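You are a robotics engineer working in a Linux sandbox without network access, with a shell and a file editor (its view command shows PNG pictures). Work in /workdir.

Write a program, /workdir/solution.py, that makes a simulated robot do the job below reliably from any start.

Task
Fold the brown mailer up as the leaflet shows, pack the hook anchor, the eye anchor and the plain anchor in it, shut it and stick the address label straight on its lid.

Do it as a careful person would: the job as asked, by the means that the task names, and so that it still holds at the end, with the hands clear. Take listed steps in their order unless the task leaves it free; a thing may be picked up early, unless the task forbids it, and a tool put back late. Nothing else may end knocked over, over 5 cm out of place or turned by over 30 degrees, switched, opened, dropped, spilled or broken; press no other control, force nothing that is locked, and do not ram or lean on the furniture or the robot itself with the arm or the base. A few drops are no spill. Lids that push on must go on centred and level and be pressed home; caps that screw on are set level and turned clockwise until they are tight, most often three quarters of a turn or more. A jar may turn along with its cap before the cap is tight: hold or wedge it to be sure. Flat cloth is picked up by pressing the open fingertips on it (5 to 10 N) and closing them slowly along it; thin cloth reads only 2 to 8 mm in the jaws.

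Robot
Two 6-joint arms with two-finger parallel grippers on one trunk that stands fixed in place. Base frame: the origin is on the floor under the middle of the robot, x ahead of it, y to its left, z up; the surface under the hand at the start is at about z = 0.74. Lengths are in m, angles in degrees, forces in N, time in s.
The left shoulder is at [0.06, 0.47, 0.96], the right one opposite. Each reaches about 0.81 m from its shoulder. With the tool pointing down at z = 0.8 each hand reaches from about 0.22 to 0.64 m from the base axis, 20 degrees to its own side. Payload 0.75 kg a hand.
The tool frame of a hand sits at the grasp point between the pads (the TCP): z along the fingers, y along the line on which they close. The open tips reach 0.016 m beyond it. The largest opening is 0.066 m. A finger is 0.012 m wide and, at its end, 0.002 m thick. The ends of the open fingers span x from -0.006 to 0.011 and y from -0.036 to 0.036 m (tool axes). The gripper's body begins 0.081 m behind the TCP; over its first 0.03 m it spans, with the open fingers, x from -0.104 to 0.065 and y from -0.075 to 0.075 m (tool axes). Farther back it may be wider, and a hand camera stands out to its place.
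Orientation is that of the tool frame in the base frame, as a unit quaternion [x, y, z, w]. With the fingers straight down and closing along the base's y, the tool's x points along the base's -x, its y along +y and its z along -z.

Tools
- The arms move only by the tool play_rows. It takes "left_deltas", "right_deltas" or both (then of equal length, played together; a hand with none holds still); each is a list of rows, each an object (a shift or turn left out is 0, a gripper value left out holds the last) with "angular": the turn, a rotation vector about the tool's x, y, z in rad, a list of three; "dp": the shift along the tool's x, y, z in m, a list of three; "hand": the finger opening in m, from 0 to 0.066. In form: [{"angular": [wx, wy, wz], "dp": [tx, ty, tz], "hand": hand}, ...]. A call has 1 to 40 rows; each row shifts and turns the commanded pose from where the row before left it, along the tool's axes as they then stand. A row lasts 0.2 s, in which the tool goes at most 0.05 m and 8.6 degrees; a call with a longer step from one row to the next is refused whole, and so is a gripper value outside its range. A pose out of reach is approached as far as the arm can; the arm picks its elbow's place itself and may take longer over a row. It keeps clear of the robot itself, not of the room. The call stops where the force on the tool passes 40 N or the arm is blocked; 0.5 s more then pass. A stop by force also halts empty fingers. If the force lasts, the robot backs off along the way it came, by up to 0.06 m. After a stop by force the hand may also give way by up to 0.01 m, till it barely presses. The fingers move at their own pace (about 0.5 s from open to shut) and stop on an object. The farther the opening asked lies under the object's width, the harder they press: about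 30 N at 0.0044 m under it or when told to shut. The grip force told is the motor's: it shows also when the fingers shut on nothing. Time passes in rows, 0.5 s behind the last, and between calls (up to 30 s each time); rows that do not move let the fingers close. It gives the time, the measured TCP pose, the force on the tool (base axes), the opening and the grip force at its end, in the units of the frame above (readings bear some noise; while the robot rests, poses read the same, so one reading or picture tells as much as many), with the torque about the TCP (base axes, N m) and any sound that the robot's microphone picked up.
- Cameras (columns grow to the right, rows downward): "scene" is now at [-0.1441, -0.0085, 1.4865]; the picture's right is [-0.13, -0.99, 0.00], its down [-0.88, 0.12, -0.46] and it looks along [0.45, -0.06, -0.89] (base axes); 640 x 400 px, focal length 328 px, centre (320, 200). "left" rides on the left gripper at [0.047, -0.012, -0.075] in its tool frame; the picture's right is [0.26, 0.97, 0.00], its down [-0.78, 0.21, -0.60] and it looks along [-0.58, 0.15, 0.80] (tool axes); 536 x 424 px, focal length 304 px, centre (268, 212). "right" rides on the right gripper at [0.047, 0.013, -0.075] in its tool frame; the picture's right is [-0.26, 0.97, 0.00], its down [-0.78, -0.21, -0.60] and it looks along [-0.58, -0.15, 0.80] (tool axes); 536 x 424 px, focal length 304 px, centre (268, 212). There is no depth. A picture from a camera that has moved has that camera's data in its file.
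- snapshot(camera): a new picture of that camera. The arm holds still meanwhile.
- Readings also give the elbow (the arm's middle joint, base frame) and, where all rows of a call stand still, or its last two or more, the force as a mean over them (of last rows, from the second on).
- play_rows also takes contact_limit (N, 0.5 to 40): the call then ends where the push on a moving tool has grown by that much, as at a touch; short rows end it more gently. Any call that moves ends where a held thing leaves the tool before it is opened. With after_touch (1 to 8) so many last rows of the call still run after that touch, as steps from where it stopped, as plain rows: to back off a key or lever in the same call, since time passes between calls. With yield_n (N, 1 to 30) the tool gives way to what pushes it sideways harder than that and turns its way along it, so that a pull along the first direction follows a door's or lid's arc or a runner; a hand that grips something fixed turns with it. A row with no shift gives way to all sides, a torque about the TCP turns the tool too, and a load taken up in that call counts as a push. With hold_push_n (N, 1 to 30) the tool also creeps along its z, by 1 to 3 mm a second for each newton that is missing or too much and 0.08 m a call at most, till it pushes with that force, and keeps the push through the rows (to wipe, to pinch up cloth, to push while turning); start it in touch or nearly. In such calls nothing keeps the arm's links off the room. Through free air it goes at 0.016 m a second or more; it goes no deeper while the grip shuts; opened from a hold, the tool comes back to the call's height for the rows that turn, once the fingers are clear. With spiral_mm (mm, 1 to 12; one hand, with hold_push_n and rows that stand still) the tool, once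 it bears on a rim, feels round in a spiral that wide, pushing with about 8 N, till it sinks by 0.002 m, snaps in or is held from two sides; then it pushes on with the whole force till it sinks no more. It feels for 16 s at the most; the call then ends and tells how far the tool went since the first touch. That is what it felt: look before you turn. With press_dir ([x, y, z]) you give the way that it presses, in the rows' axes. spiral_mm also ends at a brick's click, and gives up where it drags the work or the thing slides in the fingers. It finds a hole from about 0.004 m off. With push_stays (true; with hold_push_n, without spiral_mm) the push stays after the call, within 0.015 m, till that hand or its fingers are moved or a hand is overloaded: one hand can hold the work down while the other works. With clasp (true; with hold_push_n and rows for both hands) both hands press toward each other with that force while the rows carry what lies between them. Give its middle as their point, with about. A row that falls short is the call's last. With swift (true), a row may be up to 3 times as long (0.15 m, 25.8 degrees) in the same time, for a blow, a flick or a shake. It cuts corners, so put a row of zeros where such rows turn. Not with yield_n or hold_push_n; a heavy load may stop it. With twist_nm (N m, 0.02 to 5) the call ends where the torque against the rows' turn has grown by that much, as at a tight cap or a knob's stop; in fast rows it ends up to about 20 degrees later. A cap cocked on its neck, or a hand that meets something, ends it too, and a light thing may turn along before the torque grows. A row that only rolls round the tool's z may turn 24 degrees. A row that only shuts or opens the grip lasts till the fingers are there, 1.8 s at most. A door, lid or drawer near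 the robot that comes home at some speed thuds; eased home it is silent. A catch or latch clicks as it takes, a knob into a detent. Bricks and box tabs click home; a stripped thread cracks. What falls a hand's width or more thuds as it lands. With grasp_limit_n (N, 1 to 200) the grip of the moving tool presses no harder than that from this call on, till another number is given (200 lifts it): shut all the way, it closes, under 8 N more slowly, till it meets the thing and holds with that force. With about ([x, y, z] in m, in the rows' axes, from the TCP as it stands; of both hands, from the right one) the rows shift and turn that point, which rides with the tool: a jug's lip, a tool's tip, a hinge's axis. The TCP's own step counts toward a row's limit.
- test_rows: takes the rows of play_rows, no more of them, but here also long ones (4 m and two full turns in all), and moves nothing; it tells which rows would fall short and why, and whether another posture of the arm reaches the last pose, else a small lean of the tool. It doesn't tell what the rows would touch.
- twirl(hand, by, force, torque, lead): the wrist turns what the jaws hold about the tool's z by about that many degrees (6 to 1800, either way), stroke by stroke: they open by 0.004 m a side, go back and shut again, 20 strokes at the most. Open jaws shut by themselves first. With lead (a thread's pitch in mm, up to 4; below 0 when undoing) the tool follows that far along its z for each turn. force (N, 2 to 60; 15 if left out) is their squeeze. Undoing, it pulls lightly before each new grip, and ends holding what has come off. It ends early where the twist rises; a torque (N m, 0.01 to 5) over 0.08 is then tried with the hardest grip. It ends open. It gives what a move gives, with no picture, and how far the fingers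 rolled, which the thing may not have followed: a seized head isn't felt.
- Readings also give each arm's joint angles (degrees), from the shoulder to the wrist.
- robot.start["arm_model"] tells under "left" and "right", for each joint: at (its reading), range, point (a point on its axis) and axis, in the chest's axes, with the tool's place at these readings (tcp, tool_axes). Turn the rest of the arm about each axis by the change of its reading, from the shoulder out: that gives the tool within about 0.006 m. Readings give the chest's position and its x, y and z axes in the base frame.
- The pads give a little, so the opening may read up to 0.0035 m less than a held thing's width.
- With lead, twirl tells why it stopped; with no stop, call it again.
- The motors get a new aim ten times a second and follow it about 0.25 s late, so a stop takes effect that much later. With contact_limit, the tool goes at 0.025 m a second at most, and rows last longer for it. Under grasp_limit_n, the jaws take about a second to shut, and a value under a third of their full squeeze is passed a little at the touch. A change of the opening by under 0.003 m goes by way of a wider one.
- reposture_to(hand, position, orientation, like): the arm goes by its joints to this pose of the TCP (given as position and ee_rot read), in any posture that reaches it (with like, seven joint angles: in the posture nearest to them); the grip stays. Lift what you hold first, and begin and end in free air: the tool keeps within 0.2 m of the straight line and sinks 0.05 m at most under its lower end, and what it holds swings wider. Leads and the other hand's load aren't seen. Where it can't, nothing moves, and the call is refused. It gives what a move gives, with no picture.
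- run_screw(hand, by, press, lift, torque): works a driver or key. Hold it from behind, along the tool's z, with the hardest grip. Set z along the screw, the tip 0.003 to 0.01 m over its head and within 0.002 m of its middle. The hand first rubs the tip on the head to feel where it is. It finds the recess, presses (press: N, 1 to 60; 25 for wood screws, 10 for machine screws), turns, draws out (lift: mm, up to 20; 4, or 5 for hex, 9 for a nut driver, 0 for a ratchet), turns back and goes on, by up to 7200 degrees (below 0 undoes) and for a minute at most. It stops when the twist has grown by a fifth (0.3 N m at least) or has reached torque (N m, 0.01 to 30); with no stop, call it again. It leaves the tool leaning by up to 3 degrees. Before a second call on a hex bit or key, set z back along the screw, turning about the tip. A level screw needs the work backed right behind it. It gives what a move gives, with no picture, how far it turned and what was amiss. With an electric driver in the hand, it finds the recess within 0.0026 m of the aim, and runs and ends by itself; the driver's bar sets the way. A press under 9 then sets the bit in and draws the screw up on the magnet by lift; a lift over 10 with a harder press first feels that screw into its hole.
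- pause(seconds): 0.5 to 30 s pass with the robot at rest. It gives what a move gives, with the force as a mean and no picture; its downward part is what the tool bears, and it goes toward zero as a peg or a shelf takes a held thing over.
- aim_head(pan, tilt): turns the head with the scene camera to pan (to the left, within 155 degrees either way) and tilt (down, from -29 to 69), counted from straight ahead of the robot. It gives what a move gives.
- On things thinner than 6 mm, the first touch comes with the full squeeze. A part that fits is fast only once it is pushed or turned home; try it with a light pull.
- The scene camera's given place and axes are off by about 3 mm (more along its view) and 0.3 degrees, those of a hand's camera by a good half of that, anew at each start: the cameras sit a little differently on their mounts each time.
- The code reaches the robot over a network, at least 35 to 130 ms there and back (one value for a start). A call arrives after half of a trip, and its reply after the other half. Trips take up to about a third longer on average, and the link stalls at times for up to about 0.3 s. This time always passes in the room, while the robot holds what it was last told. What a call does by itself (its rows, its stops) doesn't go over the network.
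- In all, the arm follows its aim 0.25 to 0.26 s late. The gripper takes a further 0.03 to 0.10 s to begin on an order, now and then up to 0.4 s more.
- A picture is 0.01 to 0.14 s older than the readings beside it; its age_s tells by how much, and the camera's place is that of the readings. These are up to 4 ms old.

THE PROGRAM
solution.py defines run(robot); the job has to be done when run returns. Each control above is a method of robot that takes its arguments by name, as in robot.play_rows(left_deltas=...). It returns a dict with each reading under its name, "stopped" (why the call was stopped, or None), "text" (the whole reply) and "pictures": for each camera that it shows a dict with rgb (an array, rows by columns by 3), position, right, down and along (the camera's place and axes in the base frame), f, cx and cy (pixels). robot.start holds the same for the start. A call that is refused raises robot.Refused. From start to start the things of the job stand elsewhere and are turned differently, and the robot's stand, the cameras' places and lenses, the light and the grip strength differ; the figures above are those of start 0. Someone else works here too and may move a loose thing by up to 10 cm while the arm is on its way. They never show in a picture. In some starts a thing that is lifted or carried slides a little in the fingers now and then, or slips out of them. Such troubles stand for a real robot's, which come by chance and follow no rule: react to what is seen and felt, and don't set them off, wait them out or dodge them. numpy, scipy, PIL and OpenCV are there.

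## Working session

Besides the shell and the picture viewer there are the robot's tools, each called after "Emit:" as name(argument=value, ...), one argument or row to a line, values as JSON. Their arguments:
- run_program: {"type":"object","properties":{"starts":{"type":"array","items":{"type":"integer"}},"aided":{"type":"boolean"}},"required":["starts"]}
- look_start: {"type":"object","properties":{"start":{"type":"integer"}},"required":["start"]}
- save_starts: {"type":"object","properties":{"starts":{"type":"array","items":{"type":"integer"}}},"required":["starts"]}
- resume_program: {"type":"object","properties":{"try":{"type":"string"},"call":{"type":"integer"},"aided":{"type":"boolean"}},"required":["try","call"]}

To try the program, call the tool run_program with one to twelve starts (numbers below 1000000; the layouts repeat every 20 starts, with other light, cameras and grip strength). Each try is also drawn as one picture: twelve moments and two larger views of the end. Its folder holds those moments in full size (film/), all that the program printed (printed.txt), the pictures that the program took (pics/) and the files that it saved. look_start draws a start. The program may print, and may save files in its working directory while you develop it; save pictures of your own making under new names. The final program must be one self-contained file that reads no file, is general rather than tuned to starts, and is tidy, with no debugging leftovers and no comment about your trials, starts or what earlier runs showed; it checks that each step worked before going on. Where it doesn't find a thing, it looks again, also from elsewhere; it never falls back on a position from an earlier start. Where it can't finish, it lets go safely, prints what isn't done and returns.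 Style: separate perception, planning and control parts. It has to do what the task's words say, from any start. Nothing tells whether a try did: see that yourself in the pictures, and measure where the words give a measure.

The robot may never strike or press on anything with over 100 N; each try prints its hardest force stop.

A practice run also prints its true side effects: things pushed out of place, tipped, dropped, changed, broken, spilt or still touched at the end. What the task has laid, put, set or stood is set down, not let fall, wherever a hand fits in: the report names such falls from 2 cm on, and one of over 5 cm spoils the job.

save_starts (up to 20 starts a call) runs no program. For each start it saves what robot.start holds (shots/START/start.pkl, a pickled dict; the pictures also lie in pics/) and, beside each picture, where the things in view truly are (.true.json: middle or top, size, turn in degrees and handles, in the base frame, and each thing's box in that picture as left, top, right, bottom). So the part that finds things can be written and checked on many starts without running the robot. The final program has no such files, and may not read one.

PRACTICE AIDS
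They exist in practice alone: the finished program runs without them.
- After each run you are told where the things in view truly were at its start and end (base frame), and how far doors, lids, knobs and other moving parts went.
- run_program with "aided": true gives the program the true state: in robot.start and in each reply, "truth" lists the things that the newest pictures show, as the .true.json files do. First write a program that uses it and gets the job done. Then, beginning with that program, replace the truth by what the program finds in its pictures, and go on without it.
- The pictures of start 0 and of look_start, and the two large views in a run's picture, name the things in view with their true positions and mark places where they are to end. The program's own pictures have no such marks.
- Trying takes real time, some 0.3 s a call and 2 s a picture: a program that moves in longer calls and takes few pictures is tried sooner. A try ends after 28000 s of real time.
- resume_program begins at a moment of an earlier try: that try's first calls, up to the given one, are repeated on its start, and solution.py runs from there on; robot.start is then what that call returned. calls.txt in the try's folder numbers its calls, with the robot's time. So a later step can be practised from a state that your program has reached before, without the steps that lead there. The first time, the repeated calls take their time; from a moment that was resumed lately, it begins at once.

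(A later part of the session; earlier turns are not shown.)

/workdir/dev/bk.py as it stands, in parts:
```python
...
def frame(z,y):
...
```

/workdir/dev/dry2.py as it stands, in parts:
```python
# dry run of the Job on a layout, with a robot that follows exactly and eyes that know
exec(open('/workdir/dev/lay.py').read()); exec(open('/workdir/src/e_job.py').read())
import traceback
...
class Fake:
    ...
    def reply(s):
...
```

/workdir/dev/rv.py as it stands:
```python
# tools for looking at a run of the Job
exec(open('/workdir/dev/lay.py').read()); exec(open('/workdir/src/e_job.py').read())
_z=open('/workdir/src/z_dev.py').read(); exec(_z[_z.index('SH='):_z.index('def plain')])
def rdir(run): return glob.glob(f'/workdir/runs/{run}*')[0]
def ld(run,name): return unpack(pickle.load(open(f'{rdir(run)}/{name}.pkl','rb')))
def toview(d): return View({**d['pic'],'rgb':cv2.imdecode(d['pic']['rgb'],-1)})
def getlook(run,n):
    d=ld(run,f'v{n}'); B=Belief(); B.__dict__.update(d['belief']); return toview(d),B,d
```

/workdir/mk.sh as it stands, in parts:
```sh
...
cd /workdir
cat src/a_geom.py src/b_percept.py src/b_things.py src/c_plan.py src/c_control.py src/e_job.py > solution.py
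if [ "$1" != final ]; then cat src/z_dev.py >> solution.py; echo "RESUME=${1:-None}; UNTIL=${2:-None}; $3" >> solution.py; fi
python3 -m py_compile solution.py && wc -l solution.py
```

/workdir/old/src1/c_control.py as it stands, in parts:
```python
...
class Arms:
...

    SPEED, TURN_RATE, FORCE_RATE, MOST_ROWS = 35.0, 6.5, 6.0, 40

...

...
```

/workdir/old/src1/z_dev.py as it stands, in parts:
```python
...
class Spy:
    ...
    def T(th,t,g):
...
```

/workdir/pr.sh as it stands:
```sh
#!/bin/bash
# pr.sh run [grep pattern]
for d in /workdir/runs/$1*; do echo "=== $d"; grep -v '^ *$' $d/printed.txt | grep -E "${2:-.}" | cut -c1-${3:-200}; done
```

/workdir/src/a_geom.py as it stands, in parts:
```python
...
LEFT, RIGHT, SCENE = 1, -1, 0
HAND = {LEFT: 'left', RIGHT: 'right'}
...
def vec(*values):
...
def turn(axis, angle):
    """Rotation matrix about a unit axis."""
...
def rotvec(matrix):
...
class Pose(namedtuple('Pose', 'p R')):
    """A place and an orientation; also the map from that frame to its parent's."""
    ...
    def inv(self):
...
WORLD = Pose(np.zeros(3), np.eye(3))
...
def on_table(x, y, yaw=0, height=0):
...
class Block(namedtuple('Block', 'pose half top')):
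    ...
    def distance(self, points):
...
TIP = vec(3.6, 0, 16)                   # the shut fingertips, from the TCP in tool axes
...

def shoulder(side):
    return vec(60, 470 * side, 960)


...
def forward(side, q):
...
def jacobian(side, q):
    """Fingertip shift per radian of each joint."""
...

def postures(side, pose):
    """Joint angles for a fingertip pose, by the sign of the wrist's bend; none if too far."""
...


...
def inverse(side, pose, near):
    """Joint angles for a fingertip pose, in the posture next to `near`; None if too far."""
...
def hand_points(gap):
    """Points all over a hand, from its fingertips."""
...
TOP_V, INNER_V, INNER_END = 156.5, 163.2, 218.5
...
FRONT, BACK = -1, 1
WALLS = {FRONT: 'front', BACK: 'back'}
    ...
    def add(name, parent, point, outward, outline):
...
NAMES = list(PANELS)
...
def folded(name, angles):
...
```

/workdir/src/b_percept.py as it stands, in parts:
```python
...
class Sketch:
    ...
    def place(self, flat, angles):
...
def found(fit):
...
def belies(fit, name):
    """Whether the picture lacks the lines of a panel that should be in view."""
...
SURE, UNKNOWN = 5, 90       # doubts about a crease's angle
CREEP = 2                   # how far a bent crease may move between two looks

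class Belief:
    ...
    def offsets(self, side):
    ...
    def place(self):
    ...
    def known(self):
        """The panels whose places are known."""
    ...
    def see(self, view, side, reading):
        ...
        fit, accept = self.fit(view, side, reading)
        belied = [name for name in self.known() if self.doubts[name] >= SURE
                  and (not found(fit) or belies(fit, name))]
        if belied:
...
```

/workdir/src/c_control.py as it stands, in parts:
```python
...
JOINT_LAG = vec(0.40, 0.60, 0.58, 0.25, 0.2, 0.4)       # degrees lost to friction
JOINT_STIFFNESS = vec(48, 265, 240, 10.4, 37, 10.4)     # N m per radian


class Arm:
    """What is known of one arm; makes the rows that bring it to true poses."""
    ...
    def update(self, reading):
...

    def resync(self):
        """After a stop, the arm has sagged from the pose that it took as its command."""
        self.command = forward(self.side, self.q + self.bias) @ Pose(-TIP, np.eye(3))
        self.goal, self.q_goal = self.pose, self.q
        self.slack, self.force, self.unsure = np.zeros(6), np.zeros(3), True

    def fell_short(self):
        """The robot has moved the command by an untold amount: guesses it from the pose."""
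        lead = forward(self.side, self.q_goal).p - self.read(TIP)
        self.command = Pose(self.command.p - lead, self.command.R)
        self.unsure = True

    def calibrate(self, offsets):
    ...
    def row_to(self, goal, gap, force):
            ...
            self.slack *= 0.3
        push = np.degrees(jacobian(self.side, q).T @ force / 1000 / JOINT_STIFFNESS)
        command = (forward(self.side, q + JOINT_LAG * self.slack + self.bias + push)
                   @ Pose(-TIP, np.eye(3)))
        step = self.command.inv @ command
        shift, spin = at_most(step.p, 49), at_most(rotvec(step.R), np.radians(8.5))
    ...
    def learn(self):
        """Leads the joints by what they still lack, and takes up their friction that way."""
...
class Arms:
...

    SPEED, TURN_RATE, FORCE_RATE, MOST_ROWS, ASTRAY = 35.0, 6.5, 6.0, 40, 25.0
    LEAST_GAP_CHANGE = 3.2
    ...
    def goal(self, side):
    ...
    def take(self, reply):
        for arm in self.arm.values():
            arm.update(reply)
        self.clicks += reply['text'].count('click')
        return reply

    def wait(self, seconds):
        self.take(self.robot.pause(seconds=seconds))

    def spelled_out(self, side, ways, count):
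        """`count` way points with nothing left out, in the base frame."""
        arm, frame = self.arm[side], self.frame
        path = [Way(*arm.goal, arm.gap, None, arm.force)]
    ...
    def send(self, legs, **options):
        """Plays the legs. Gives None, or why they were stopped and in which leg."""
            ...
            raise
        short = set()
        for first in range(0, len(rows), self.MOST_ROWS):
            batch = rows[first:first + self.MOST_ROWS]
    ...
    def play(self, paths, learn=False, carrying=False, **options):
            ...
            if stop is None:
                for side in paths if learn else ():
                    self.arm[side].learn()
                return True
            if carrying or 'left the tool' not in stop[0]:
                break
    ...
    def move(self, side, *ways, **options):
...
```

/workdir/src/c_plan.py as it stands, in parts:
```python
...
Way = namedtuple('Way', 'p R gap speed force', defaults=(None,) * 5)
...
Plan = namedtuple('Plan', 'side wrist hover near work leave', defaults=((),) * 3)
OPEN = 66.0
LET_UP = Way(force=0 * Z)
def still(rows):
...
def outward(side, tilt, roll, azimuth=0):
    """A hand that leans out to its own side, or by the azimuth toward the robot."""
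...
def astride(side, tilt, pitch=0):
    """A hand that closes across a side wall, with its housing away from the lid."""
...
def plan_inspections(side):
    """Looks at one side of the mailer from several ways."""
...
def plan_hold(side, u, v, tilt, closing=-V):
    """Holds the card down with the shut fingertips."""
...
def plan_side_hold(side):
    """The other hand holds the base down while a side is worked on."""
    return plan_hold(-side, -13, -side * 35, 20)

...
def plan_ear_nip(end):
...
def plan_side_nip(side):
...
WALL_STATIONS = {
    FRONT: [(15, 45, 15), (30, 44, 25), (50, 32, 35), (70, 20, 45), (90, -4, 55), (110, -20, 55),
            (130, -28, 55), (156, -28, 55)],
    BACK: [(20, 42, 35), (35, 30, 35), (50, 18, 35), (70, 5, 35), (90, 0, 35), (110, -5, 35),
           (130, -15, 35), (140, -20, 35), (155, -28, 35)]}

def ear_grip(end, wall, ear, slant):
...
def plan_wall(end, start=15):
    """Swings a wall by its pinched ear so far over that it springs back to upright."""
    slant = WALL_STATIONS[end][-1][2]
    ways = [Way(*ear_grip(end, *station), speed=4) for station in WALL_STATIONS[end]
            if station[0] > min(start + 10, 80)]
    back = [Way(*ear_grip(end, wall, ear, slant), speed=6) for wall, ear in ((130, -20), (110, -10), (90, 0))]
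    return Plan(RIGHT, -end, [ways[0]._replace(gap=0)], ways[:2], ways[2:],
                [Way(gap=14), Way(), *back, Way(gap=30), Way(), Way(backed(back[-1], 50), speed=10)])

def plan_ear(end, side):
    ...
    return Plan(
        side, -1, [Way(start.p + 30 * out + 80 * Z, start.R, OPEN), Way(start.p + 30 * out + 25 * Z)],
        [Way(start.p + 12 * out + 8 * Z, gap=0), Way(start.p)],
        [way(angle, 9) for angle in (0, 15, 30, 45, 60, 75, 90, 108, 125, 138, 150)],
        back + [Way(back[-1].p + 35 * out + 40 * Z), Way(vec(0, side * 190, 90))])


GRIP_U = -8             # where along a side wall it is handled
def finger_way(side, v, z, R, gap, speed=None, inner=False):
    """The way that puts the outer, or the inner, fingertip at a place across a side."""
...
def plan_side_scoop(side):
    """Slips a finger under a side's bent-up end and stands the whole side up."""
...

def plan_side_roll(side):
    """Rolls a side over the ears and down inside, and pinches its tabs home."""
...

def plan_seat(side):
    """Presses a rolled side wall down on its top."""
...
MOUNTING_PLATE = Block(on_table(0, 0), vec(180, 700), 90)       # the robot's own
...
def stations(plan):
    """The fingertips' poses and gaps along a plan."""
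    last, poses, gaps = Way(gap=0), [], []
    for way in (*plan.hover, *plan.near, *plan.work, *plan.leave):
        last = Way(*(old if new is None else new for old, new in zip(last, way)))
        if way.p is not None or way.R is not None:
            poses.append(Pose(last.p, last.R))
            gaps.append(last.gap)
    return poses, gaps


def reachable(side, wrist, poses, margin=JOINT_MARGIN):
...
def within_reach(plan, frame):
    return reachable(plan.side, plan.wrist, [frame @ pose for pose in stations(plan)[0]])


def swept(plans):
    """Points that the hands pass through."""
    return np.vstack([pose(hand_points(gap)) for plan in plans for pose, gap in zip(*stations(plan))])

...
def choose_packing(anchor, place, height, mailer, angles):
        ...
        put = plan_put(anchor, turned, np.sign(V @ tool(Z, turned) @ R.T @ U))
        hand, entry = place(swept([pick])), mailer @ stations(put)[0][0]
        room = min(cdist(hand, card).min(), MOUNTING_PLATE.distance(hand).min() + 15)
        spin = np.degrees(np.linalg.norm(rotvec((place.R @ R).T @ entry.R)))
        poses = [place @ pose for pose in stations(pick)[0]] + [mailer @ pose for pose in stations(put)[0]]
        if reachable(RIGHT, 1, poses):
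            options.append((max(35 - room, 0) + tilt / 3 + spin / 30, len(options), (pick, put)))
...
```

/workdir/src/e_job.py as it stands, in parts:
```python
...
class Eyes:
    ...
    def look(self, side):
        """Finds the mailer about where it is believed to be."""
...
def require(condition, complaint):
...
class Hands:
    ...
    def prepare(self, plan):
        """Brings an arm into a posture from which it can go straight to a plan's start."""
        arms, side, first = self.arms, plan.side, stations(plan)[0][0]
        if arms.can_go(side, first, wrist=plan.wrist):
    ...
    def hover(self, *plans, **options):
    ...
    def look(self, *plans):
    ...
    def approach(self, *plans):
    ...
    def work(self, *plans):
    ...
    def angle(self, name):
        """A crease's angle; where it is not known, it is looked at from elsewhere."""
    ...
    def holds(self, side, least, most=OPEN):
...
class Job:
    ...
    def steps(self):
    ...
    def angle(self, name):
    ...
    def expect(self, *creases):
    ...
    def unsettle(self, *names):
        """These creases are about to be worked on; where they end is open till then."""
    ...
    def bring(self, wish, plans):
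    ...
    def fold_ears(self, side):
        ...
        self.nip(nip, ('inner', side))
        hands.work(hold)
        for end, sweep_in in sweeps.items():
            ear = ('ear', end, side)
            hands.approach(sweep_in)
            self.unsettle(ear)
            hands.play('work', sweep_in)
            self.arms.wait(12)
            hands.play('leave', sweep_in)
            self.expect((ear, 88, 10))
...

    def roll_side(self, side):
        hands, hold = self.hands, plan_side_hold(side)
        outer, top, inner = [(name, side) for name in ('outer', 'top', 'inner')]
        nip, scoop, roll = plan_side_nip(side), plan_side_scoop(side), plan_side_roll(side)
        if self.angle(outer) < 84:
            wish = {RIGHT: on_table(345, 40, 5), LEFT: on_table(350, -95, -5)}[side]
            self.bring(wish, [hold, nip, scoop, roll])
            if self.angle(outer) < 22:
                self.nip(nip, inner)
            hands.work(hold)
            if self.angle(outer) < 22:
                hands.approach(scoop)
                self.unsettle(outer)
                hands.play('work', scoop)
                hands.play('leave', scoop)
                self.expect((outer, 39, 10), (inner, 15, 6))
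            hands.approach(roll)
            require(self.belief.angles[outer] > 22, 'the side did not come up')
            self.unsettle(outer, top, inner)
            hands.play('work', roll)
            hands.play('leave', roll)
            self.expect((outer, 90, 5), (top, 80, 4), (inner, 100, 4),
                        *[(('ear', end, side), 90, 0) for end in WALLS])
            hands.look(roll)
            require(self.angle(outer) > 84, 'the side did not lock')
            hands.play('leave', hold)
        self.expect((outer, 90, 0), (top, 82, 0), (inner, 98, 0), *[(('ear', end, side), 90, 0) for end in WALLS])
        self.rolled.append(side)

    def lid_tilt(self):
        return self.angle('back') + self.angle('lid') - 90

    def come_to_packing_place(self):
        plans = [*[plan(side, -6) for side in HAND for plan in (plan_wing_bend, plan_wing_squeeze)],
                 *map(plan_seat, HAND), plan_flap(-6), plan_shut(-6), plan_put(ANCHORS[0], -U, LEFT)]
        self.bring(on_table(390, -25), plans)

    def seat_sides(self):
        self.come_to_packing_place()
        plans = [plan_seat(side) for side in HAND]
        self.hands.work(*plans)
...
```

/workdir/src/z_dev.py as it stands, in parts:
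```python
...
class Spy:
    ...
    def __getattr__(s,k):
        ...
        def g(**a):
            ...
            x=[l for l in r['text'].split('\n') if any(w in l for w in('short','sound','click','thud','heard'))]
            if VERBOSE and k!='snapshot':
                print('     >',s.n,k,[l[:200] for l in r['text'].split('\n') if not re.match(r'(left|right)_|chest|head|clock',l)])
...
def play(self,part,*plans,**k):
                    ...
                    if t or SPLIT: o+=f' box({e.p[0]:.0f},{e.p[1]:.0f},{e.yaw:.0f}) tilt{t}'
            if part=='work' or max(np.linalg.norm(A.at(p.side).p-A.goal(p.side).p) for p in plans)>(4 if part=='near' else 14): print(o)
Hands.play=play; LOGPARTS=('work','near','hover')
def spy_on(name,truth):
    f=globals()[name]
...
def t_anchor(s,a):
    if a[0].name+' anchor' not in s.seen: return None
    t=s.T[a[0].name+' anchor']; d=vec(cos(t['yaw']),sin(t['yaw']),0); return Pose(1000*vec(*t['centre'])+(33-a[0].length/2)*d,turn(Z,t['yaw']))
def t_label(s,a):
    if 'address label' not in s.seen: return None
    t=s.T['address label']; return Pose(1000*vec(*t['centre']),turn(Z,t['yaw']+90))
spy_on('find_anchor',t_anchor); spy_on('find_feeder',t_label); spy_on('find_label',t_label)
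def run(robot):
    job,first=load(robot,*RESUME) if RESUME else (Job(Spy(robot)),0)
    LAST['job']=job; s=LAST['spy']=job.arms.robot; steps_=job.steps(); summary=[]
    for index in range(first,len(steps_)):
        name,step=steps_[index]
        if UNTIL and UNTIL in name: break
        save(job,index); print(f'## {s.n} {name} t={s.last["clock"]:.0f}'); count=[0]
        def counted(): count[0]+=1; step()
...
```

```bash
cd /workdir; for s in 19 3 7 0 5 16; do echo -n "$s: "; grep -oE "^[0-9]+ .* [BF][0-9]+(/[0-9]+)?|^## .*" runs/058_start$s/printed.txt | sed -E 's/^([0-9]+) .* ([BF][0-9/]+)$/\1:\2/; s/^## [0-9]+ (raise|fold|roll|gauge) the ([a-z]+).*/|\2/' | tr '\n' ' '; echo; done; ./pr.sh 058_start0 . 170 | sed -n '/fold the ears/,/roll the side/p' | head -40;  ./pr.sh 058_start3 . 170 | sed -n '/back wall t/,/fold the ears/p'
```

```text
19: |arms |front 48:F0 65:F84/85 |back 106:B85 |ears 124:B81/81 142:B79/79 |side 185:B79/81 197:B80/80 218:B84/84 239:B84/85 
3: |arms |front 45:F85/86 |back 83:B0 85:B85/86 |ears 111:B81/82 116:B81/81 131:B80/80 |side 
7: |arms |front 48:F0 94:F85/86 |back 141:B85 145:B86 |ears 161:B82/82 179:B76/76 |side 211:B76/79 244:B85/86 
0: |arms |front 56:F0 73:F86/86 |back 110:B86 |ears 128:B83/83 133:B82/82 146:B80/80 171:B79/79 |side 206:B79/81 257:B86/86 
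5: |arms |front 44:F85/85 |back 92:B83 |ears 120:B79/79 139:B78/78 |side 185:B78/80 223:B83/84 
16: |arms |front 44:F87/87 |back 85:B86 |ears 103:B82/82 121:B80/80 |side 155:B80/82 184:B81/81 204:B86/86 227:B84/84 
## 110 fold the ears in on the right t=290
114 search ok 0.79/160 err(4.1,-0.7,-0.1,-0.8) at(327,33,4) 5s
117 left ok 0.61/82 err(3.6,-0.8,0.0,-0.7) at(327,33,4)
118 right ok 0.71/78 err(3.7,-0.8,-0.0,-0.6) at(327,33,4)
120   work fold_ears:1994 l(21,157,4) e(9.6,4.0,1.2) F(0,4,7) w0.0 r(23,-118,3) e(3.6,-0.9,-0.1) F(1,1,4) w0.2
125 search ok 0.80/155 err(3.6,-0.3,-0.0,-0.7) at(354,50,5) 4s
128 right ok 0.72/85 err(3.8,-0.8,0.0,-0.5) at(354,50,5) B83/83
131   work fold_ears:1995 r(-11,-182,19) e(-4.9,-0.5,-2.9) F(-2,-11,23) w58.5
133 right ok 0.66/86 err(2.2,-0.9,0.0,-0.8) at(355,53,5) B82/82 Ri16/14
135 left ok 0.62/97 err(2.0,-0.6,0.0,-0.6) at(355,53,5)
137   work fold_ears:1996 l(-15,37,4) e(-1.5,1.7,-0.5) F(-2,0,14) w0.0
141 right ok 0.76/76 err(1.3,1.3,-0.0,-0.8) at(355,53,5)
143   work fold_ears:2001 r(31,-62,12) e(0.1,-2.8,-3.5) F(-4,-7,5) w0.1
146 right ok 0.66/128 err(2.4,0.2,-0.2,-0.5) at(355,53,5) B80/80 rbe90
148 right NO 0.54/61 err(2.4,0.2,-0.2,-0.5) at(355,53,5)
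148 right NO 0.54/70 err(2.4,0.2,-0.2,-0.5) at(355,53,5)
Trying to fold the ears in on the right: the mailer does not look as expected.
158 search ok 0.81/158 err(3.9,-1.0,-0.2,-0.7) at(355,55,5) 4s
161 left ok 0.63/79 err(3.7,-1.2,-0.1,-0.7) at(355,55,5)
162 right ok 0.73/92 err(3.8,-1.2,-0.0,-0.6) at(355,55,5)
164   work fold_ears:1994 l(-38,144,4) e(-0.3,-0.1,0.9) F(-3,3,6) w0.1 r(-12,-124,2) e(0.3,0.5,-0.7) F(3,5,4) w0.1
169 search ok 0.80/159 err(3.4,-0.7,-0.0,-0.1) at(342,64,9) 3s
169 find_feeder 0.00 None 
171 left ok 0.64/95 err(3.3,-0.6,-0.1,-0.1) at(342,64,9) B79/79
173   work fold_ears:1996 l(-14,37,4) e(-1.4,1.9,-0.9) F(-2,-1,11) w0.0
176 right NO 0.53/73 err(4.2,-1.7,-0.1,-0.1) at(341,65,9)
176 right ok 0.55/75 err(5.8,6.5,-0.1,-0.9) at(341,65,9)
178   work fold_ears:2001 r(-26,-66,13) e(3.4,-5.8,-3.1) F(6,4,-2) w0.0
181 right ok 0.71/114 err(4.5,0.2,-0.1,-0.4) at(341,65,9) rfe88
## 182 roll the side on the right t=502
END 261 step 4/17 t=696 ['raise the front wall x2', 'fold the ears in on the right x2', 'roll the side on the right x4 FAILED']
## 45 raise the back wall t=125
47 search ok 0.77/121 err(-3.6,0.7,-0.8,0.3) at(346,-14,11) 4s
49 right ok 0.75/105 err(-3.5,0.6,-0.8,0.2) at(346,-14,11)
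52   work raise_wall:1964 r(79,-114,17) e(-0.7,0.1,-0.1) F(-3,-7,23) w56.6
54 right ok 0.78/77 err(-4.4,-0.3,-0.8,0.9) at(348,-11,9) rbe11/12
59 left ok 0.72/122 err(-4.2,-0.3,-0.9,0.7) at(348,-11,9)
61   work raise_wall:1969 l(6,18,4) e(0.5,-1.7,-1.0) F(-3,0,15) w0.1
63 right ok 0.72/124 err(-3.9,1.1,-1.0,0.4) at(348,-11,9)
65   work raise_wall:1972 r(83,-118,28) e(9.3,-6.0,3.8) F(-6,-2,5) w4.0
66   near raise_wall:1974 r(74,-123,28) e(8.0,-6.1,3.5) F(10,2,-2) w6.7
70   work raise_wall:1978 l(-21,205,4) e(-0.5,0.8,-1.1) F(-1,-0,10) w0.0
71   work raise_wall:1979 r(49,-126,24) e(9.3,-10.2,3.2) F(8,-2,-1) w4.0
  !! 73  ["right hand out of reach, approached as far as the arm can: row 1 (row 1: the arm can't take that pose from this posture; short by 0.0 m and 3.0 degree"]
Trying to raise the back wall: a hand was stopped on its way.
83 search ok 0.70/67 err(-2.0,0.3,-1.0,-0.3) at(329,-7,6) B0? rbe13? 2s
85 right ok 0.66/155 err(-2.9,-0.3,-1.0,-0.0) at(329,-7,6) B85/86 rbe2/2
## 85 fold the ears in on the right t=234
```

```bash
cd /workdir; cat dev/show.py | head -40; cat dev/ev.py; OMP_NUM_THREADS=1 timeout 100 python3 dev/show.py 058_start0:148 058_start19:185; ./pr.sh 058_start7 . 170 | sed -n '/back wall t/,/Trying/p'
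```

```text
# show.py run:n ... : picture with the belief's lines after the look
exec(open('/workdir/dev/rv.py').read())
ims=[]
for a in sys.argv[1:]:
    run,n=a.split(':'); v,B,d=getlook(run,int(n))
    if d['kind']=='see':
        side,reading=d['args']; ok=B.see(v,side,reading)
        if not ok:
            ths=found; globals()['found']=lambda f:True; B.see(v,side,reading); globals()['found']=ths
        seen=B.camera(side,reading).inv@B.place
    else:
        reading=v.pose; ok=B.search(v,*d['args']); seen=B.camera(SCENE,reading).inv@B.place
    im=draw(v,seen,B.angles,1.4); cv2.putText(im,f'{a} {ok}',(5,15),0,.5,(255,255,0)); ims.append(im)
grid(ims,2)
# re-evaluates stored looks: ev.py mode run...
exec(open('/workdir/dev/rv.py').read())
import os,re
def guess_gap(v,mount):
    dark=v.robot>0.5; best=None
    for g in (0,14,26,30,36,48,66):
        w=copy(v); w.robot=v.robot*0; w.cover_fingers(mount,g); m=w.robot>0.5; m[260:]=False
        sc=(m&dark).sum()-(m&~dark).sum()
        if best is None or sc>best[0]: best=sc,g
    return best[1]
def looks(run):
    for n in sorted(int(os.path.basename(f)[1:-4]) for f in glob.glob(rdir(run)+'/v*.pkl')):
        v,B,d=getlook(run,n)
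        if d['kind']!='see': continue
        side,reading=d['args']; v.cover_fingers(B.mount[side],d['gap'] if 'gap' in d else guess_gap(v,B.mount[side]))
        yield n,v,B,d,side,reading
def truth(d): return {key:d['T']['brown mailer '+k]['now'] for k,(v,key) in SH.items() if 'brown mailer '+k in d['seen']}
SHORT={key:v for v,key in SH.values()}
if __name__=='__main__':
  mode=sys.argv[1]
  for run in sys.argv[2:]:
    for n,v,B,d,side,reading in looks(run):
        T=truth(d); o=f'{run[-7:]} {n} {HAND[side][0]}'
        if mode=='fit':
            for k in ('lid','flap',('wing',1),('wing',-1)):
                if abs(B.angles[k])<9: B.expect(k,0,0)
            B.doubt(3,1)
            for k in NAMES: B.doubts[k]=B.doubts[k] and max(B.doubts[k],3)
            fit,acc=B.fit(v,side,reading); acc(); o+=f' {fit.score:.2f}/{fit.pieces}'
            for k in NAMES:
                if B.doubts[k] and len(fit.panels[k]): o+=f" {SHORT[k]}{B.angles[k]:.0f}"+(f"/{T[k]:.0f}" if k in T else '')+f"[{fit.panels[k].mean():.2f}x{len(fit.panels[k])}]"
        if mode=='moved':
            r=np.random.default_rng(n); sc=[]
            for dist in (20,35,60,100):
                C=unpack(pickle.loads(pickle.dumps(pack(B)))); a=r.uniform(0,360); C.put(C.place@planar(dist*cos(a),dist*sin(a),r.uniform(-8,8)),10,4)
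                fit,acc=C.fit(v,side,reading); acc(); e=np.linalg.norm(C.place.p-B.place.p); o+=f' {fit.score:.2f}/{fit.pieces}/{fit.merit:.0f}:{e:.0f}'+('!!' if e>12 and found(fit) else '')
        print(o,flush=True)
## 94 raise the back wall t=219
96 search ok 0.80/120 err(-6.9,3.8,-0.6,0.6) at(338,28,5) 3s
96 find_feeder 0.00 [482. 300. 815.] err(-8.0,-2.6,0.0,-4.2)
98 right ok 0.75/125 err(-6.8,3.7,-0.5,0.8) at(338,28,5)
101   work raise_wall:1964 r(80,-114,16) e(-0.2,-0.5,-0.8) F(-5,-12,22) w57.1
  !! 102  ['right hand out of reach, approached as far as the arm can: row 1 (row 1: the arm is stretched; short by 0.0 m and 4.0 degrees)']
Trying to raise the back wall: a hand was stopped on its way.
```

View /workdir/v/a.png

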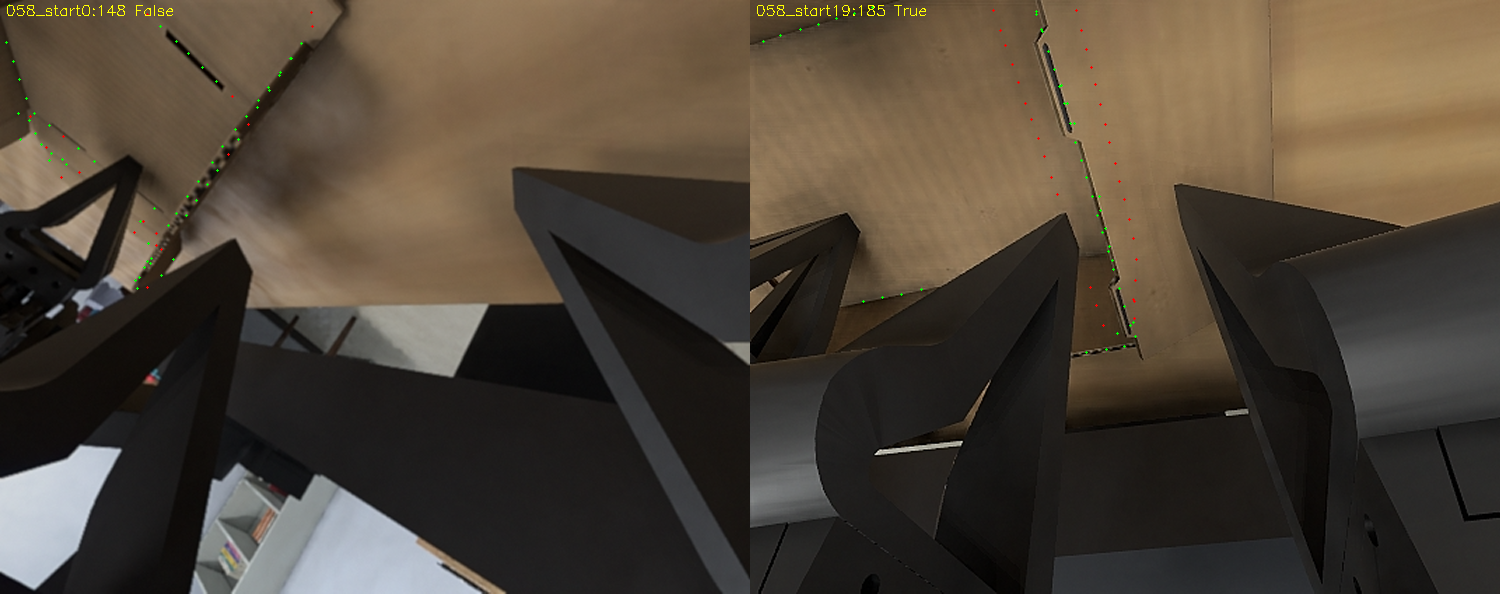

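```bash
cd /workdir; cat > /tmp/t4.py <<'E'
exec(open('/workdir/dev/rv.py').read())
for run,n,plans in (('058_start7',98,[plan_ear_nip(BACK)]),('058_start3',63,[plan_wall(BACK)]),('058_start19',94,[plan_wall(BACK)])):
    v,B,d=getlook(run,n); print(B.place.p,B.place.yaw,B.offsets(RIGHT))
    for plan in plans:
        for pose,gap in zip(*stations(plan)):
            P=B.place@pose; q=postures(RIGHT,P)[plan.wrist]-B.offsets(RIGHT); F=-15*Z*(n==98)
            push=np.degrees(jacobian(RIGHT,q).T@F/1000/JOINT_STIFFNESS); c=forward(RIGHT,q+push)
            print(q,push,MOUNTING_PLATE.distance(c(hand_points(gap))).min().round())
E
OMP_NUM_THREADS=1 timeout 100 python3 /tmp/t4.py
```

```text
[330.7  31.2 739.4] 5.648760684537737 [ 0.4  0.1  0.1  0.   0.8 -1. ]
[48.5 38.2 78.4 -6.1 53.6 47.6] [ 0.   1.7  1.1  1.2  0.8 -0. ] 164.0
[48.5 43.4 79.7 -6.7 47.  48.6] [ 0.   1.7  1.   1.1  0.8 -0. ] 163.0
[48.5 44.5 79.8 -6.8 45.9 48.8] [ 0.   1.7  1.   1.1  0.8 -0. ] 163.0
[48.5 45.3 79.8 -6.9 45.1 48.9] [ 0.   1.7  1.   1.1  0.8 -0. ] 163.0
[48.7 45.7 79.2 -6.9 45.3 49.1] [ 0.   1.7  1.   1.1  0.8 -0. ] 162.0
[49.5 46.8 76.7 -9.3 48.9 50.9] [ 0.   1.7  1.   1.6  0.6 -0. ] 162.0
[ 50.4  47.9  74.1 -11.4  52.6  52.3] [0.  1.7 1.  2.2 0.4 0. ] 161.0
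[ 51.2  49.2  71.3 -13.3  56.3  53.5] [0.  1.7 1.  2.8 0.2 0. ] 160.0
[ 51.9  50.6  68.4 -15.   60.1  54.3] [ 0.   1.7  1.   3.3 -0.   0. ] 159.0
[ 52.7  52.2  65.3 -16.6  64.   54.9] [ 0.   1.7  0.9  3.9 -0.3  0.1] 158.0
[ 53.4  53.9  62.  -18.1  67.9  55.3] [ 0.   1.7  0.9  4.4 -0.5  0.1] 156.0
[ 54.2  55.8  58.5 -19.5  71.9  55.5] [ 0.   1.7  0.9  5.  -0.7  0.1] 155.0
[ 54.8  57.8  54.6 -20.9  76.   55.4] [ 0.   1.7  0.9  5.5 -0.9  0.1] 154.0
[ 55.5  60.1  50.5 -22.3  80.2  55.1] [ 0.   1.7  0.9  6.  -1.   0.1] 152.0
[ 56.1  62.7  45.8 -23.6  84.6  54.6] [ 0.   1.7  0.9  6.6 -1.2  0.1] 151.0
[ 56.8  65.7  40.4 -25.1  89.2  53.7] [ 0.   1.7  0.8  7.1 -1.4  0.1] 150.0
[ 56.5  62.1  42.9 -25.2  90.1  53. ] [ 0.   1.7  0.8  7.1 -1.4  0.1] 151.0
[ 53.4  46.9  60.3 -17.2  76.2  52.5] [ 0.   1.7  1.   4.7 -0.4  0.1] 157.0
[343.9 -12.  739.1] 9.67499282445406 [ 1.6  0.1  0.1 -3.7  0.1  1.2]
[  24.1   50.9   79.3 -121.4  -66.   126.9] [0. 0. 0. 0. 0. 0.] 230.0
[  24.1   50.9   79.3 -121.4  -66.   126.9] [0. 0. 0. 0. 0. 0.] 230.0
[  22.7   49.7   85.4 -113.1  -63.5  100.6] [0. 0. 0. 0. 0. 0.] 216.0
[  22.1   48.6   90.  -107.3  -61.9   71.3] [0. 0. 0. 0. 0. 0.] 205.0
[ 23.1  44.1  99.7 -98.1 -54.   43.4] [0. 0. 0. 0. 0. 0.] 188.0
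[ 24.5  41.1 108.3 -84.7 -48.3  12.2] [0. 0. 0. 0. 0. 0.] 164.0
[ 26.4  39.2 113.  -75.8 -44.3 -16.7] [0. 0. 0. 0. 0. 0.] 129.0
[ 27.9  38.1 115.8 -68.9 -41.9 -32.8] [0. 0. 0. 0. 0. 0.] 112.0
[ 31.1  36.6 120.3 -53.9 -38.6 -59.9] [0. 0. 0. 0. 0. 0.] 91.0
[ 26.5  38.7 110.2 -84.9 -43.  -10.6] [0. 0. 0. 0. 0. 0.] 135.0
[ 24.2  41.8 104.5 -92.9 -49.8  16.9] [0. 0. 0. 0. 0. 0.] 172.0
[ 23.1  44.1  99.7 -98.1 -54.   43.4] [0. 0. 0. 0. 0. 0.] 188.0
[  17.7   38.8  103.  -103.1  -57.6   44.8] [0. 0. 0. 0. 0. 0.] 194.0
[332.1  26.8 741.4] 4.337673303819448 [-1.9 -0.9  1.3  4.4  2.1 -1.3]
[  32.    48.7   84.5 -123.6  -60.1  130.7] [0. 0. 0. 0. 0. 0.] 180.0
[  32.    48.7   84.5 -123.6  -60.1  130.7] [0. 0. 0. 0. 0. 0.] 180.0
[  31.    47.5   90.7 -113.6  -57.8  102.7] [0. 0. 0. 0. 0. 0.] 163.0
[  30.7   46.5   95.2 -106.5  -56.6   72.2] [0. 0. 0. 0. 0. 0.] 151.0
[ 32.7  42.6 103.9 -95.  -49.2  43.2] [0. 0. 0. 0. 0. 0.] 132.0
[ 35.2  40.1 111.4 -78.7 -44.6  10.3] [0. 0. 0. 0. 0. 0.] 109.0
[ 37.7  38.5 115.2 -68.1 -41.3 -19.6] [0. 0. 0. 0. 0. 0.] 75.0
[ 39.6  37.7 117.4 -60.1 -39.3 -36.2] [0. 0. 0. 0. 0. 0.] 58.0
[ 43.6  36.7 120.6 -43.2 -36.9 -64.3] [0. 0. 0. 0. 0. 0.] 38.0
[ 37.4  37.9 112.5 -78.9 -39.  -12.2] [0. 0. 0. 0. 0. 0.] 82.0
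[ 34.3  40.6 107.9 -88.6 -45.3  16.2] [0. 0. 0. 0. 0. 0.] 117.0
[ 32.7  42.6 103.9 -95.  -49.2  43.2] [0. 0. 0. 0. 0. 0.] 132.0
[  27.3   36.3  109.  -100.3  -52.3   44.5] [0. 0. 0. 0. 0. 0.] 137.0
```

```bash
cd /workdir; cp -r src old/src3; python3 - <<'E'
def sub(p,a,b,n=1):
    s=open(p).read(); assert s.count(a)>=1,(p,a); open(p,'w').write(s.replace(a,b) if n==0 else s.replace(a,b,n))
G,P,C,J,B='src/a_geom.py','src/c_plan.py','src/c_control.py','src/e_job.py','src/b_percept.py'
# kinematics: give
sub(G,'''

def shoulder(side):''','''JOINT_STIFFNESS = vec(48, 265, 240, 10.4, 37, 10.4)     # N m per radian


def shoulder(side):''')
sub(G,'''def postures(side, pose):''','''def give(side, q, force):
    """How far the soft joints yield when the fingertips exert a force."""
    return np.degrees(jacobian(side, q).T @ force / 1000 / JOINT_STIFFNESS)


def postures(side, pose):''')
sub(C,'''JOINT_STIFFNESS = vec(48, 265, 240, 10.4, 37, 10.4)     # N m per radian
''','')
sub(C,'''        push = np.degrees(jacobian(self.side, q).T @ force / 1000 / JOINT_STIFFNESS)
        command = (forward(self.side, q + JOINT_LAG * self.slack + self.bias + push)
                   @ Pose(-TIP, np.eye(3)))
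''','''        command = self.aim(q + JOINT_LAG * self.slack + give(self.side, q, force))
''')
sub(C,'''    def resync(self):
        """After a stop, the arm has sagged from the pose that it took as its command."""
        self.command = forward(self.side, self.q + self.bias) @ Pose(-TIP, np.eye(3))
''','''    def aim(self, q):
        """The command under which the joints come to rest at these readings."""
        return forward(self.side, q + self.bias) @ Pose(-TIP, np.eye(3))

    def resync(self):
        """After a stop, the arm has sagged from the pose that it took as its command."""
        self.command = self.aim(self.q)
''')
sub(C,'''    def fell_short(self):
        """The robot has moved the command by an untold amount: guesses it from the pose."""
        lead = forward(self.side, self.q_goal).p - self.read(TIP)
        self.command = Pose(self.command.p - lead, self.command.R)
        self.unsure = True
''','''    def is_off(self, shift, spin):
        """Whether the hand rests more than so many mm or degrees from its goal."""
        error = self.goal.inv @ self.pose
        return np.linalg.norm(error.p) > shift or np.degrees(np.linalg.norm(rotvec(error.R))) > spin
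''')
sub(C,'''        short = set()
''','')
sub(C,'''            for arm in self.arm.values():
                if f'{arm.name} hand out of reach' in reply['text']:
                    short.add(arm)
        for arm in short:
            arm.fell_short()
        for arm in self.arm.values():
            if np.linalg.norm(arm.pose.p - arm.goal.p) > self.ASTRAY:
                arm.resync()
                return 'astray', len(legs)
        return None
''','''        return None

    def home_in(self, ways):
        """Makes up for rows that the robot has cut short, with hands that are in free air."""
        off = {side: way for side, way in ways.items() if self.arm[side].is_off(12, 4)}
        for side in off:
            self.arm[side].resync()
        if off and self.send([{side: way._replace(speed=12) for side, way in off.items()}]):
            return False
        for side in ways:
            self.arm[side].learn()
        return not any(self.arm[side].is_off(12, 4) for side in ways)
''')
sub(C,'''                for side in paths if learn else ():
                    self.arm[side].learn()
                return True
''','''                return not learn or self.home_in({side: full[side][-1] for side in paths})
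''')
sub(C,"SPEED, TURN_RATE, FORCE_RATE, MOST_ROWS, ASTRAY = 35.0, 6.5, 6.0, 40, 25.0","SPEED, TURN_RATE, FORCE_RATE, MOST_ROWS = 35.0, 6.5, 6.0, 40")
# planning: stations with force
sub(P,'''    """The fingertips' poses and gaps along a plan."""
    last, poses, gaps = Way(gap=0), [], []
    for way in (*plan.hover, *plan.near, *plan.work, *plan.leave):
        last = Way(*(old if new is None else new for old, new in zip(last, way)))
        if way.p is not None or way.R is not None:
            poses.append(Pose(last.p, last.R))
            gaps.append(last.gap)
    return poses, gaps
''','''    """The fingertips' poses, gaps and forces along a plan."""
    last, result = Way(gap=0, force=0 * Z), []
    for way in (*plan.hover, *plan.near, *plan.work, *plan.leave):
        last = Way(*(old if new is None else new for old, new in zip(last, way)))
        if way.p is not None or way.R is not None or way.force is not None:
            result.append((Pose(last.p, last.R), last.gap, last.force))
    return result


def poses_of(plan, frame=WORLD):
    return [frame @ pose for pose, _, _ in stations(plan)]
''')
sub(P,'''    return reachable(plan.side, plan.wrist, [frame @ pose for pose in stations(plan)[0]])
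''','''    """Whether the arm can follow a plan, and is never told to push into its own stand."""
    if not reachable(plan.side, plan.wrist, poses_of(plan, frame)):
        return False
    for pose, gap, force in stations(plan):
        q = postures(plan.side, frame @ pose)[plan.wrist]
        command = forward(plan.side, q + give(plan.side, q, frame.R @ force))
        if MOUNTING_PLATE.distance(command(hand_points(gap))).min() < 5:
            return False
    return True
''')
sub(P,"for plan in plans for pose, gap in zip(*stations(plan))])","for plan in plans for pose, gap, _ in stations(plan)])")
sub(P,"mailer @ stations(put)[0][0]","poses_of(put, mailer)[0]")
sub(P,'''        poses = [place @ pose for pose in stations(pick)[0]] + [mailer @ pose for pose in stations(put)[0]]
        if reachable(RIGHT, 1, poses):''','''        if reachable(RIGHT, 1, poses_of(pick, place) + poses_of(put, mailer)):''')
sub(J,"stations(plan)[0][0]","poses_of(plan)[0]")
# hold
sub(P,'''    return plan_hold(-side, -13, -side * 35, 20)''','''    return {RIGHT: plan_hold(LEFT, -13, 55, 25), LEFT: plan_hold(RIGHT, -13, -35, 20)}[side]''')
# back wall
sub(P,"(130, -15, 35), (140, -20, 35), (155, -28, 35)]}","(130, -15, 35), (145, -23, 35), (161, -33, 35)]}")
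sub(P,'''    ways = [Way(*ear_grip(end, *station), speed=4) for station in WALL_STATIONS[end]
            if station[0] > min(start + 10, 80)]
''','''    push = {FRONT: 0, BACK: 5}[end] * turn(V, -end * 150) @ Z
    ways = [Way(*ear_grip(end, *station), speed=4, force=push * (station[0] > 120))
            for station in WALL_STATIONS[end] if station[0] > min(start + 10, 80)]
''')
sub(P,"[Way(gap=14), Way(), *back, Way(gap=30)","[LET_UP, Way(gap=14), Way(), *back, Way(gap=30)")
# ears: view pose
sub(P,'''        side, -1, [Way(start.p + 30 * out + 80 * Z, start.R, OPEN), Way(start.p + 30 * out + 25 * Z)],
        [Way(start.p + 12 * out + 8 * Z, gap=0), Way(start.p)],''','''        side, -1, [Way(start.p + 30 * out + 80 * Z, start.R, 0), Way(start.p + 30 * out + 25 * Z)],
        [Way(start.p + 12 * out + 8 * Z), Way(start.p)],''')
sub(P,'''        back + [Way(back[-1].p + 35 * out + 40 * Z), Way(vec(0, side * 190, 90))])
''','''        back + [Way(back[-1].p + 35 * out + 40 * Z), *plan_ear_view(side).hover])


def plan_ear_view(side):
    return Plan(side, -1, [Way(vec(0, side * 190, 90), outward(side, 43, -60), OPEN)])
''')
sub(J,'''        hands.work(hold)
        for end, sweep_in in sweeps.items():
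            ear = ('ear', end, side)
            hands.approach(sweep_in)
''','''        hands.work(hold)
        hands.hover(plan_ear_view(side))
        self.eyes.look(side)
        for end, sweep_in in sweeps.items():
            ear = ('ear', end, side)
            hands.hover(sweep_in)
            hands.play('near', sweep_in)
''')
# roll
s=open(P).read(); a=s.index('def plan_side_roll'); b=s.index('def plan_seat')
s=s[:a]+'''def plan_side_roll(side, outer=39, top=0, inner=15):
    """Rolls a side, which stands at these angles, over the ears and down inside."""
    def way(v, z, tilt, gap, speed=6):
        R = outward(side, tilt, np.interp(v, (110, 205), (-90, -72)))
        return finger_way(side, v, z, R, gap, speed, inner=True)

    def behind(angle, gap=52):
        angles = {('outer', side): angle, ('top', side): top, ('inner', side): inner}
        _, v, z = folded(('inner', side), angles)(vec(0, side * (INNER_V + 38), -4))
        return way(side * v, z, 25, gap, 10)

    # The inner fingertip's place, the hand's tilt and the gap, by how far the side is curled.
    curling = {20: (83, 98, 25, 52), 45: (68, 88, 25, 52), 66: (58, 76, 25, 54), 100: (50, 62, 25, 57),
               120: (51, 45, 21, 54), 140: (55, 28, 16, 50), 160: (62, 19, 12, 43), 170: (76, 22, 8, 28),
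               180: (89, 30, 5, 12)}
    start = behind(max(outer - 20, 15))
    return Plan(
        side, 1, [way(190, 140, 15, OPEN, 20), way(200, 110, 20, OPEN, 20)],
        [start._replace(p=start.p + 35 * Z + 10 * side * V, speed=20), start],
        [*map(behind, steps(outer - 20, 90, 12)),
         *[way(*station) for curl, station in curling.items() if curl > min(top + inner, 110)],
         Way(vec(GRIP_U, side * 95, 30), astride(side, 5), 0), *still(2)])


def plan_side_lock(side, force):
    """Pinches a rolled side and rocks the hand, which wipes the tabs down into their slots."""
    return Plan(
        side, 1, [Way(vec(GRIP_U, side * 95, 33), astride(side, 6), 13, 6)], [],
        [Way(gap=0), *still(3), Way(force=-force * Z), Way(R=astride(side, 0)), Way(R=astride(side, -7)),
         Way()],
        [Way(gap=14, force=0 * Z), Way(R=astride(side, 0), gap=26),
         Way(vec(GRIP_U, side * 95, 90), speed=15), *plan_inspections(side)[0].hover])


'''+s[b:]
open(P,'w').write(s)
s=open(J).read(); a=s.index('    def roll_side'); b=s.index('    def lid_tilt')
s=s[:a]+'''    def roll_side(self, side):
        hands, hold = self.hands, plan_side_hold(side)
        outer, top, inner = creases = [(name, side) for name in ('outer', 'top', 'inner')]
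        nip, scoop = plan_side_nip(side), plan_side_scoop(side)
        if self.angle(outer) < 84:
            wish = {RIGHT: on_table(345, 40, 5), LEFT: on_table(350, -95, -5)}[side]
            self.bring(wish, [hold, nip, scoop, plan_side_roll(side), plan_side_lock(side, 8)])
            if self.angle(outer) < 22:
                self.nip(nip, inner)
            hands.work(hold)
            if self.angle(outer) < 22:
                hands.approach(scoop)
                self.unsettle(outer)
                hands.play('work', scoop)
                hands.play('leave', scoop)
                self.expect((outer, 39, 10), (inner, 15, 6))
            hands.hover(plan_side_roll(side))
            self.eyes.look(side)
            require(self.belief.angles[outer] > 22, 'the side did not come up')
            roll = plan_side_roll(side, *[self.belief.angles[crease] for crease in creases])
            hands.play('near', roll)
            self.expect((outer, 48, 10), (top, 25, 12), (inner, 50, 20))
            hands.play('work', roll)
            self.lock_side(side, hold)
        self.expect((outer, 90, 0), (top, 82, 0), (inner, 98, 0), *[(('ear', end, side), 90, 0) for end in WALLS])
        self.rolled.append(side)

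    def lock_side(self, side, hold):
        """Works the two tabs of a rolled and pinched side home, by their clicks."""
        hands, clicks = self.hands, self.arms.clicks
        require(hands.holds(side, 6, 13), 'the side is not rolled in')
        hands.play('leave', hold)
        for force in (8, 12, 15, 15):
            lock = plan_side_lock(side, force)
            hands.play('work', lock)
            if self.arms.clicks >= clicks + 2:
                break
            self.arms.move(side, Way(gap=13, force=0 * Z), *lock.hover)
        if self.arms.clicks > clicks:
            self.expect((('outer', side), 90, 5), (('top', side), 80, 4), (('inner', side), 100, 4))
        else:
            for part in ('hover', 'near', 'work'):
                hands.play(part, hold)
        hands.play('leave', lock)
        hands.look(lock)
        require(self.angle(('outer', side)) > 84, 'the side did not lock')

'''+s[b:]
open(J,'w').write(s)
sub(B,'''        belied = [name for name in self.known() if self.doubts[name] >= SURE
                  and (not found(fit) or belies(fit, name))]''','''        belied = [name for name in self.known() if self.doubts[name] >= SURE and name not in TOPS
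                  and (not found(fit) or belies(fit, name))]''')
sub(B,'''CREEP = 2 ''','''TOPS = [('top', side) for side in HAND]     # too narrow to be looked for by themselves
CREEP = 2 ''')
# harness
D='src/z_dev.py'
sub(D,'''            if VERBOSE and k!='snapshot':''','''            if k!='snapshot' and 'job' in LAST:
                o=f'{s.n} {k} t={s.last["clock"]:.0f}'
                for side in HAND:
                    arm=copy(LAST['job'].arms.arm[side]); arm.update(s.last); c=inverse(side,arm.command@Pose(TIP,np.eye(3)),arm.q); fr=LAST['job'].arms.frame
                    o+=f"\\n   {arm.name[0]} {fr.inv(arm.pose.p)} e{fr.R.T@(arm.pose.p-arm.goal.p)} F{fr.R.T@arm.felt} w{arm.width:.1f} q{arm.q.round()} c-q{None if c is None else c-arm.q} b{arm.bias}"
                o+='\\n   '+truths(s,NAMES)+''.join(f" | {k_[:5]} {np.round(1000*vec(*t['centre']))} {t.get('yaw')} {t.get('tilt') or ''}" for k_,t in s.T.items() if k_ in s.seen and k_ in('brown mailer','orange sample tray','label feeder','address label','hook anchor','eye anchor','plain anchor'))
                open('trace.txt','a').write(o+'\\n')
            if VERBOSE and k!='snapshot':''')
sub(D,"(4 if part=='near' else 14)","(4 if part=='near' else 12)")
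sub(D,"LOGPARTS=('work','near','hover')","LOGPARTS=('work','near','hover','leave')")
sub(D,'''def spy_on(''','''_resync=Arm.resync
def resync(self):
    if sys._getframe(1).f_code.co_name=='home_in': e=self.goal.inv@self.pose; print(f'  ~~ {LAST["spy"].n} {self.name} off',e.p,np.degrees(rotvec(e.R)))
    _resync(self)
Arm.resync=resync
def spy_on(''')
E
grep -n "stations(" dev/*.py | cut -c1-140; ./mk.sh None None; cat dev/dry2.py | head -70
```

```text
dev/why.py:3:    poses=[frame@p for p in stations(plan)[0]]
2434 solution.py
# dry run of the Job on a layout, with a robot that follows exactly and eyes that know
exec(open('/workdir/dev/lay.py').read()); exec(open('/workdir/src/e_job.py').read())
import traceback
src=open('/workdir/dev/clear.py').read(); exec(src[src.index('def poly_pts'):src.index('Q0=')])
PTS={n:p[::2] for n,p in PTS.items()}
GP={}
def gp(g):
    g=int(g/6)*6+3
    if g not in GP: GP[g]=gpts(g)[::2]
    return GP[g]
class Fake:
    class Refused(Exception): pass
    def __init__(s,n):
        s.start=start(n); s.t=0; s.calls=0; s.pics=0; s.q={k:np.delete(s.start[HAND[k]+'_joint angles'],2) for k in HAND}; s.gap={k:66 for k in HAND}; s.worst={}; s.job=None; s.O=obstacles(n); s.width={}; s.rep=0
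        s.start=s.reply()
    def reply(s):
        r={'stopped':None,'text':'','pictures':{}}; s.calls+=1
        for k,q in s.q.items():
            T=forward(k,q)@Pose(-TIP,np.eye(3)); n=HAND[k]
            r.update({n+'_position':T.p/1000,n+'_ee_rot':Rotation.from_matrix(T.R).as_quat(),n+'_width':max(s.gap[k],0)/1000,n+'_ft_force':[0,0,0],n+'_joint angles':np.insert(q,2,0),n+'_grip_force':0})
        return r
    def check(s,side,kind=''):
        st=[f for f in traceback.extract_stack() if f.filename=='<string>']
        fr=sys._getframe(); part=None; names=[]
        while fr:
            if fr.f_code.co_name=='play' and 'part' in fr.f_locals: part=fr.f_locals['part']
            if fr.f_code.co_name in dir(Job)+['park','prepare'] and not fr.f_code.co_name.startswith('_'): names.append(f'{fr.f_code.co_name}:{fr.f_lineno}')
            fr=fr.f_back
        where=f'{s.step}|{"<".join(n for n in names if not n.startswith("attempt"))}|{part or kind}|{HAND[side]}'
        q=s.q[side]; T=forward(side,q); g=s.gap[side]; P=gp(g); W=T(P); far=P[:,2]<-30; B=s.job.belief
        m=dict(table=W[far,2].min()-TABLE,plate=MOUNTING_PLATE.distance(W).min(),joint=min((q-JOINT_LOW).min(),(JOINT_HIGH-q).min())+3,q5=abs(q[4]) if kind!='repost' else 99)
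        if 'pack' not in s.step: m['tray']=clearance(W,s.O[:2])
        else: m['tray']=clearance(W[far],s.O[:2])
        m['feeder']=clearance(W if 'stick' not in s.step else W[far],s.O[2:])
        o=forward(-side,s.q[-side])
        if np.linalg.norm(o.p-T.p)<400: m['other']=min(d.min() for d in gdist(T.inv(o(gp(s.gap[-side]))),g).values())-5
        if part in(None,'hover','near') or 'pack' in s.step:
            F=fold(B.angles); L=T.inv@B.place
            if np.linalg.norm(L.p)<480:
              for n in PANELS:
                D=gdist((L@F[n])(PTS[n]),g,0); k=min(D,key=lambda k:D[k].min()); d=D[k].min()-1.5
                m['card '+nm(n)+' '+k]=d+(7 if part in('near','work') and k=='finger' else 0)
        for k,v in m.items():
            if v<8 and v<s.worst.get((where,k),(99,))[0]: s.worst[where,k]=(v,B.place.inv(T.p).round(),q.round())
    def pause(s,seconds): s.t+=seconds; return s.reply()
    def reposture_to(s,hand,like,**k):
        side=1 if hand=='left' else -1; s.t+=4; a=s.q[side]; b=np.delete(like,2); s.rep+=1
        A,B_=forward(side,a)(-TIP),forward(side,b)(-TIP)
        for x in np.linspace(0,1,16):
            s.q[side]=a+x*(b-a); s.check(side,'repost'); p=forward(side,s.q[side])(-TIP); d=np.linalg.norm(np.linspace(A,B_,20)-p,axis=1).min()
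            if 200-d<s.worst.get((s.step,'dev'),(20,))[0]: s.worst[s.step,'dev']=(200-d,a.round(),b.round())
        return s.reply()
    def play_rows(s,**k): s.t+=0.7+0.2*len(k.get('left_deltas') or k.get('right_deltas')); return s.reply()
    def snapshot(s,camera): return s.reply()
    def aim_head(s,**k): return s.reply()
def dry(n,verbose=True):
    F=Fake(n); T=things(n); job=Job(F); F.job=job; E=job.eyes; B=job.belief; B.put(tbox(T.values()),0,0)
    row0=Arm.row_to
    def row_to(self,goal,gap,force):
        r=row0(self,goal,gap,force); F.q[self.side]=self.q_goal; F.gap[self.side]=gap; F.check(self.side); return r
    Arm.row_to=row_to
    def look(side): F.pics+=1; job.arms.frame=B.place; B.doubts.update({k:min(v,2) for k,v in B.doubts.items()})
    def survey():
        F.pics+=1; job.arms.frame=B.place; E.tray=F.O[0]; E.feeder=lpose(T['address label'])
    E.look=look; E.survey=survey; E.view=lambda side:None
    E.anchor=lambda a:(lambda p:planar(*p.p[:2],p.yaw,TABLE+16))(apose(T[a.name+' anchor']))
    G=globals(); G['find_anchor']=lambda v,a,p,r,*k:(1,p); G['find_feeder']=lambda v,p,*a:p; G['find_label']=lambda v,p,*a:p[0]
    job.hands.holds=lambda *a:True
    sites=[]
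    for name,step in job.steps():
```

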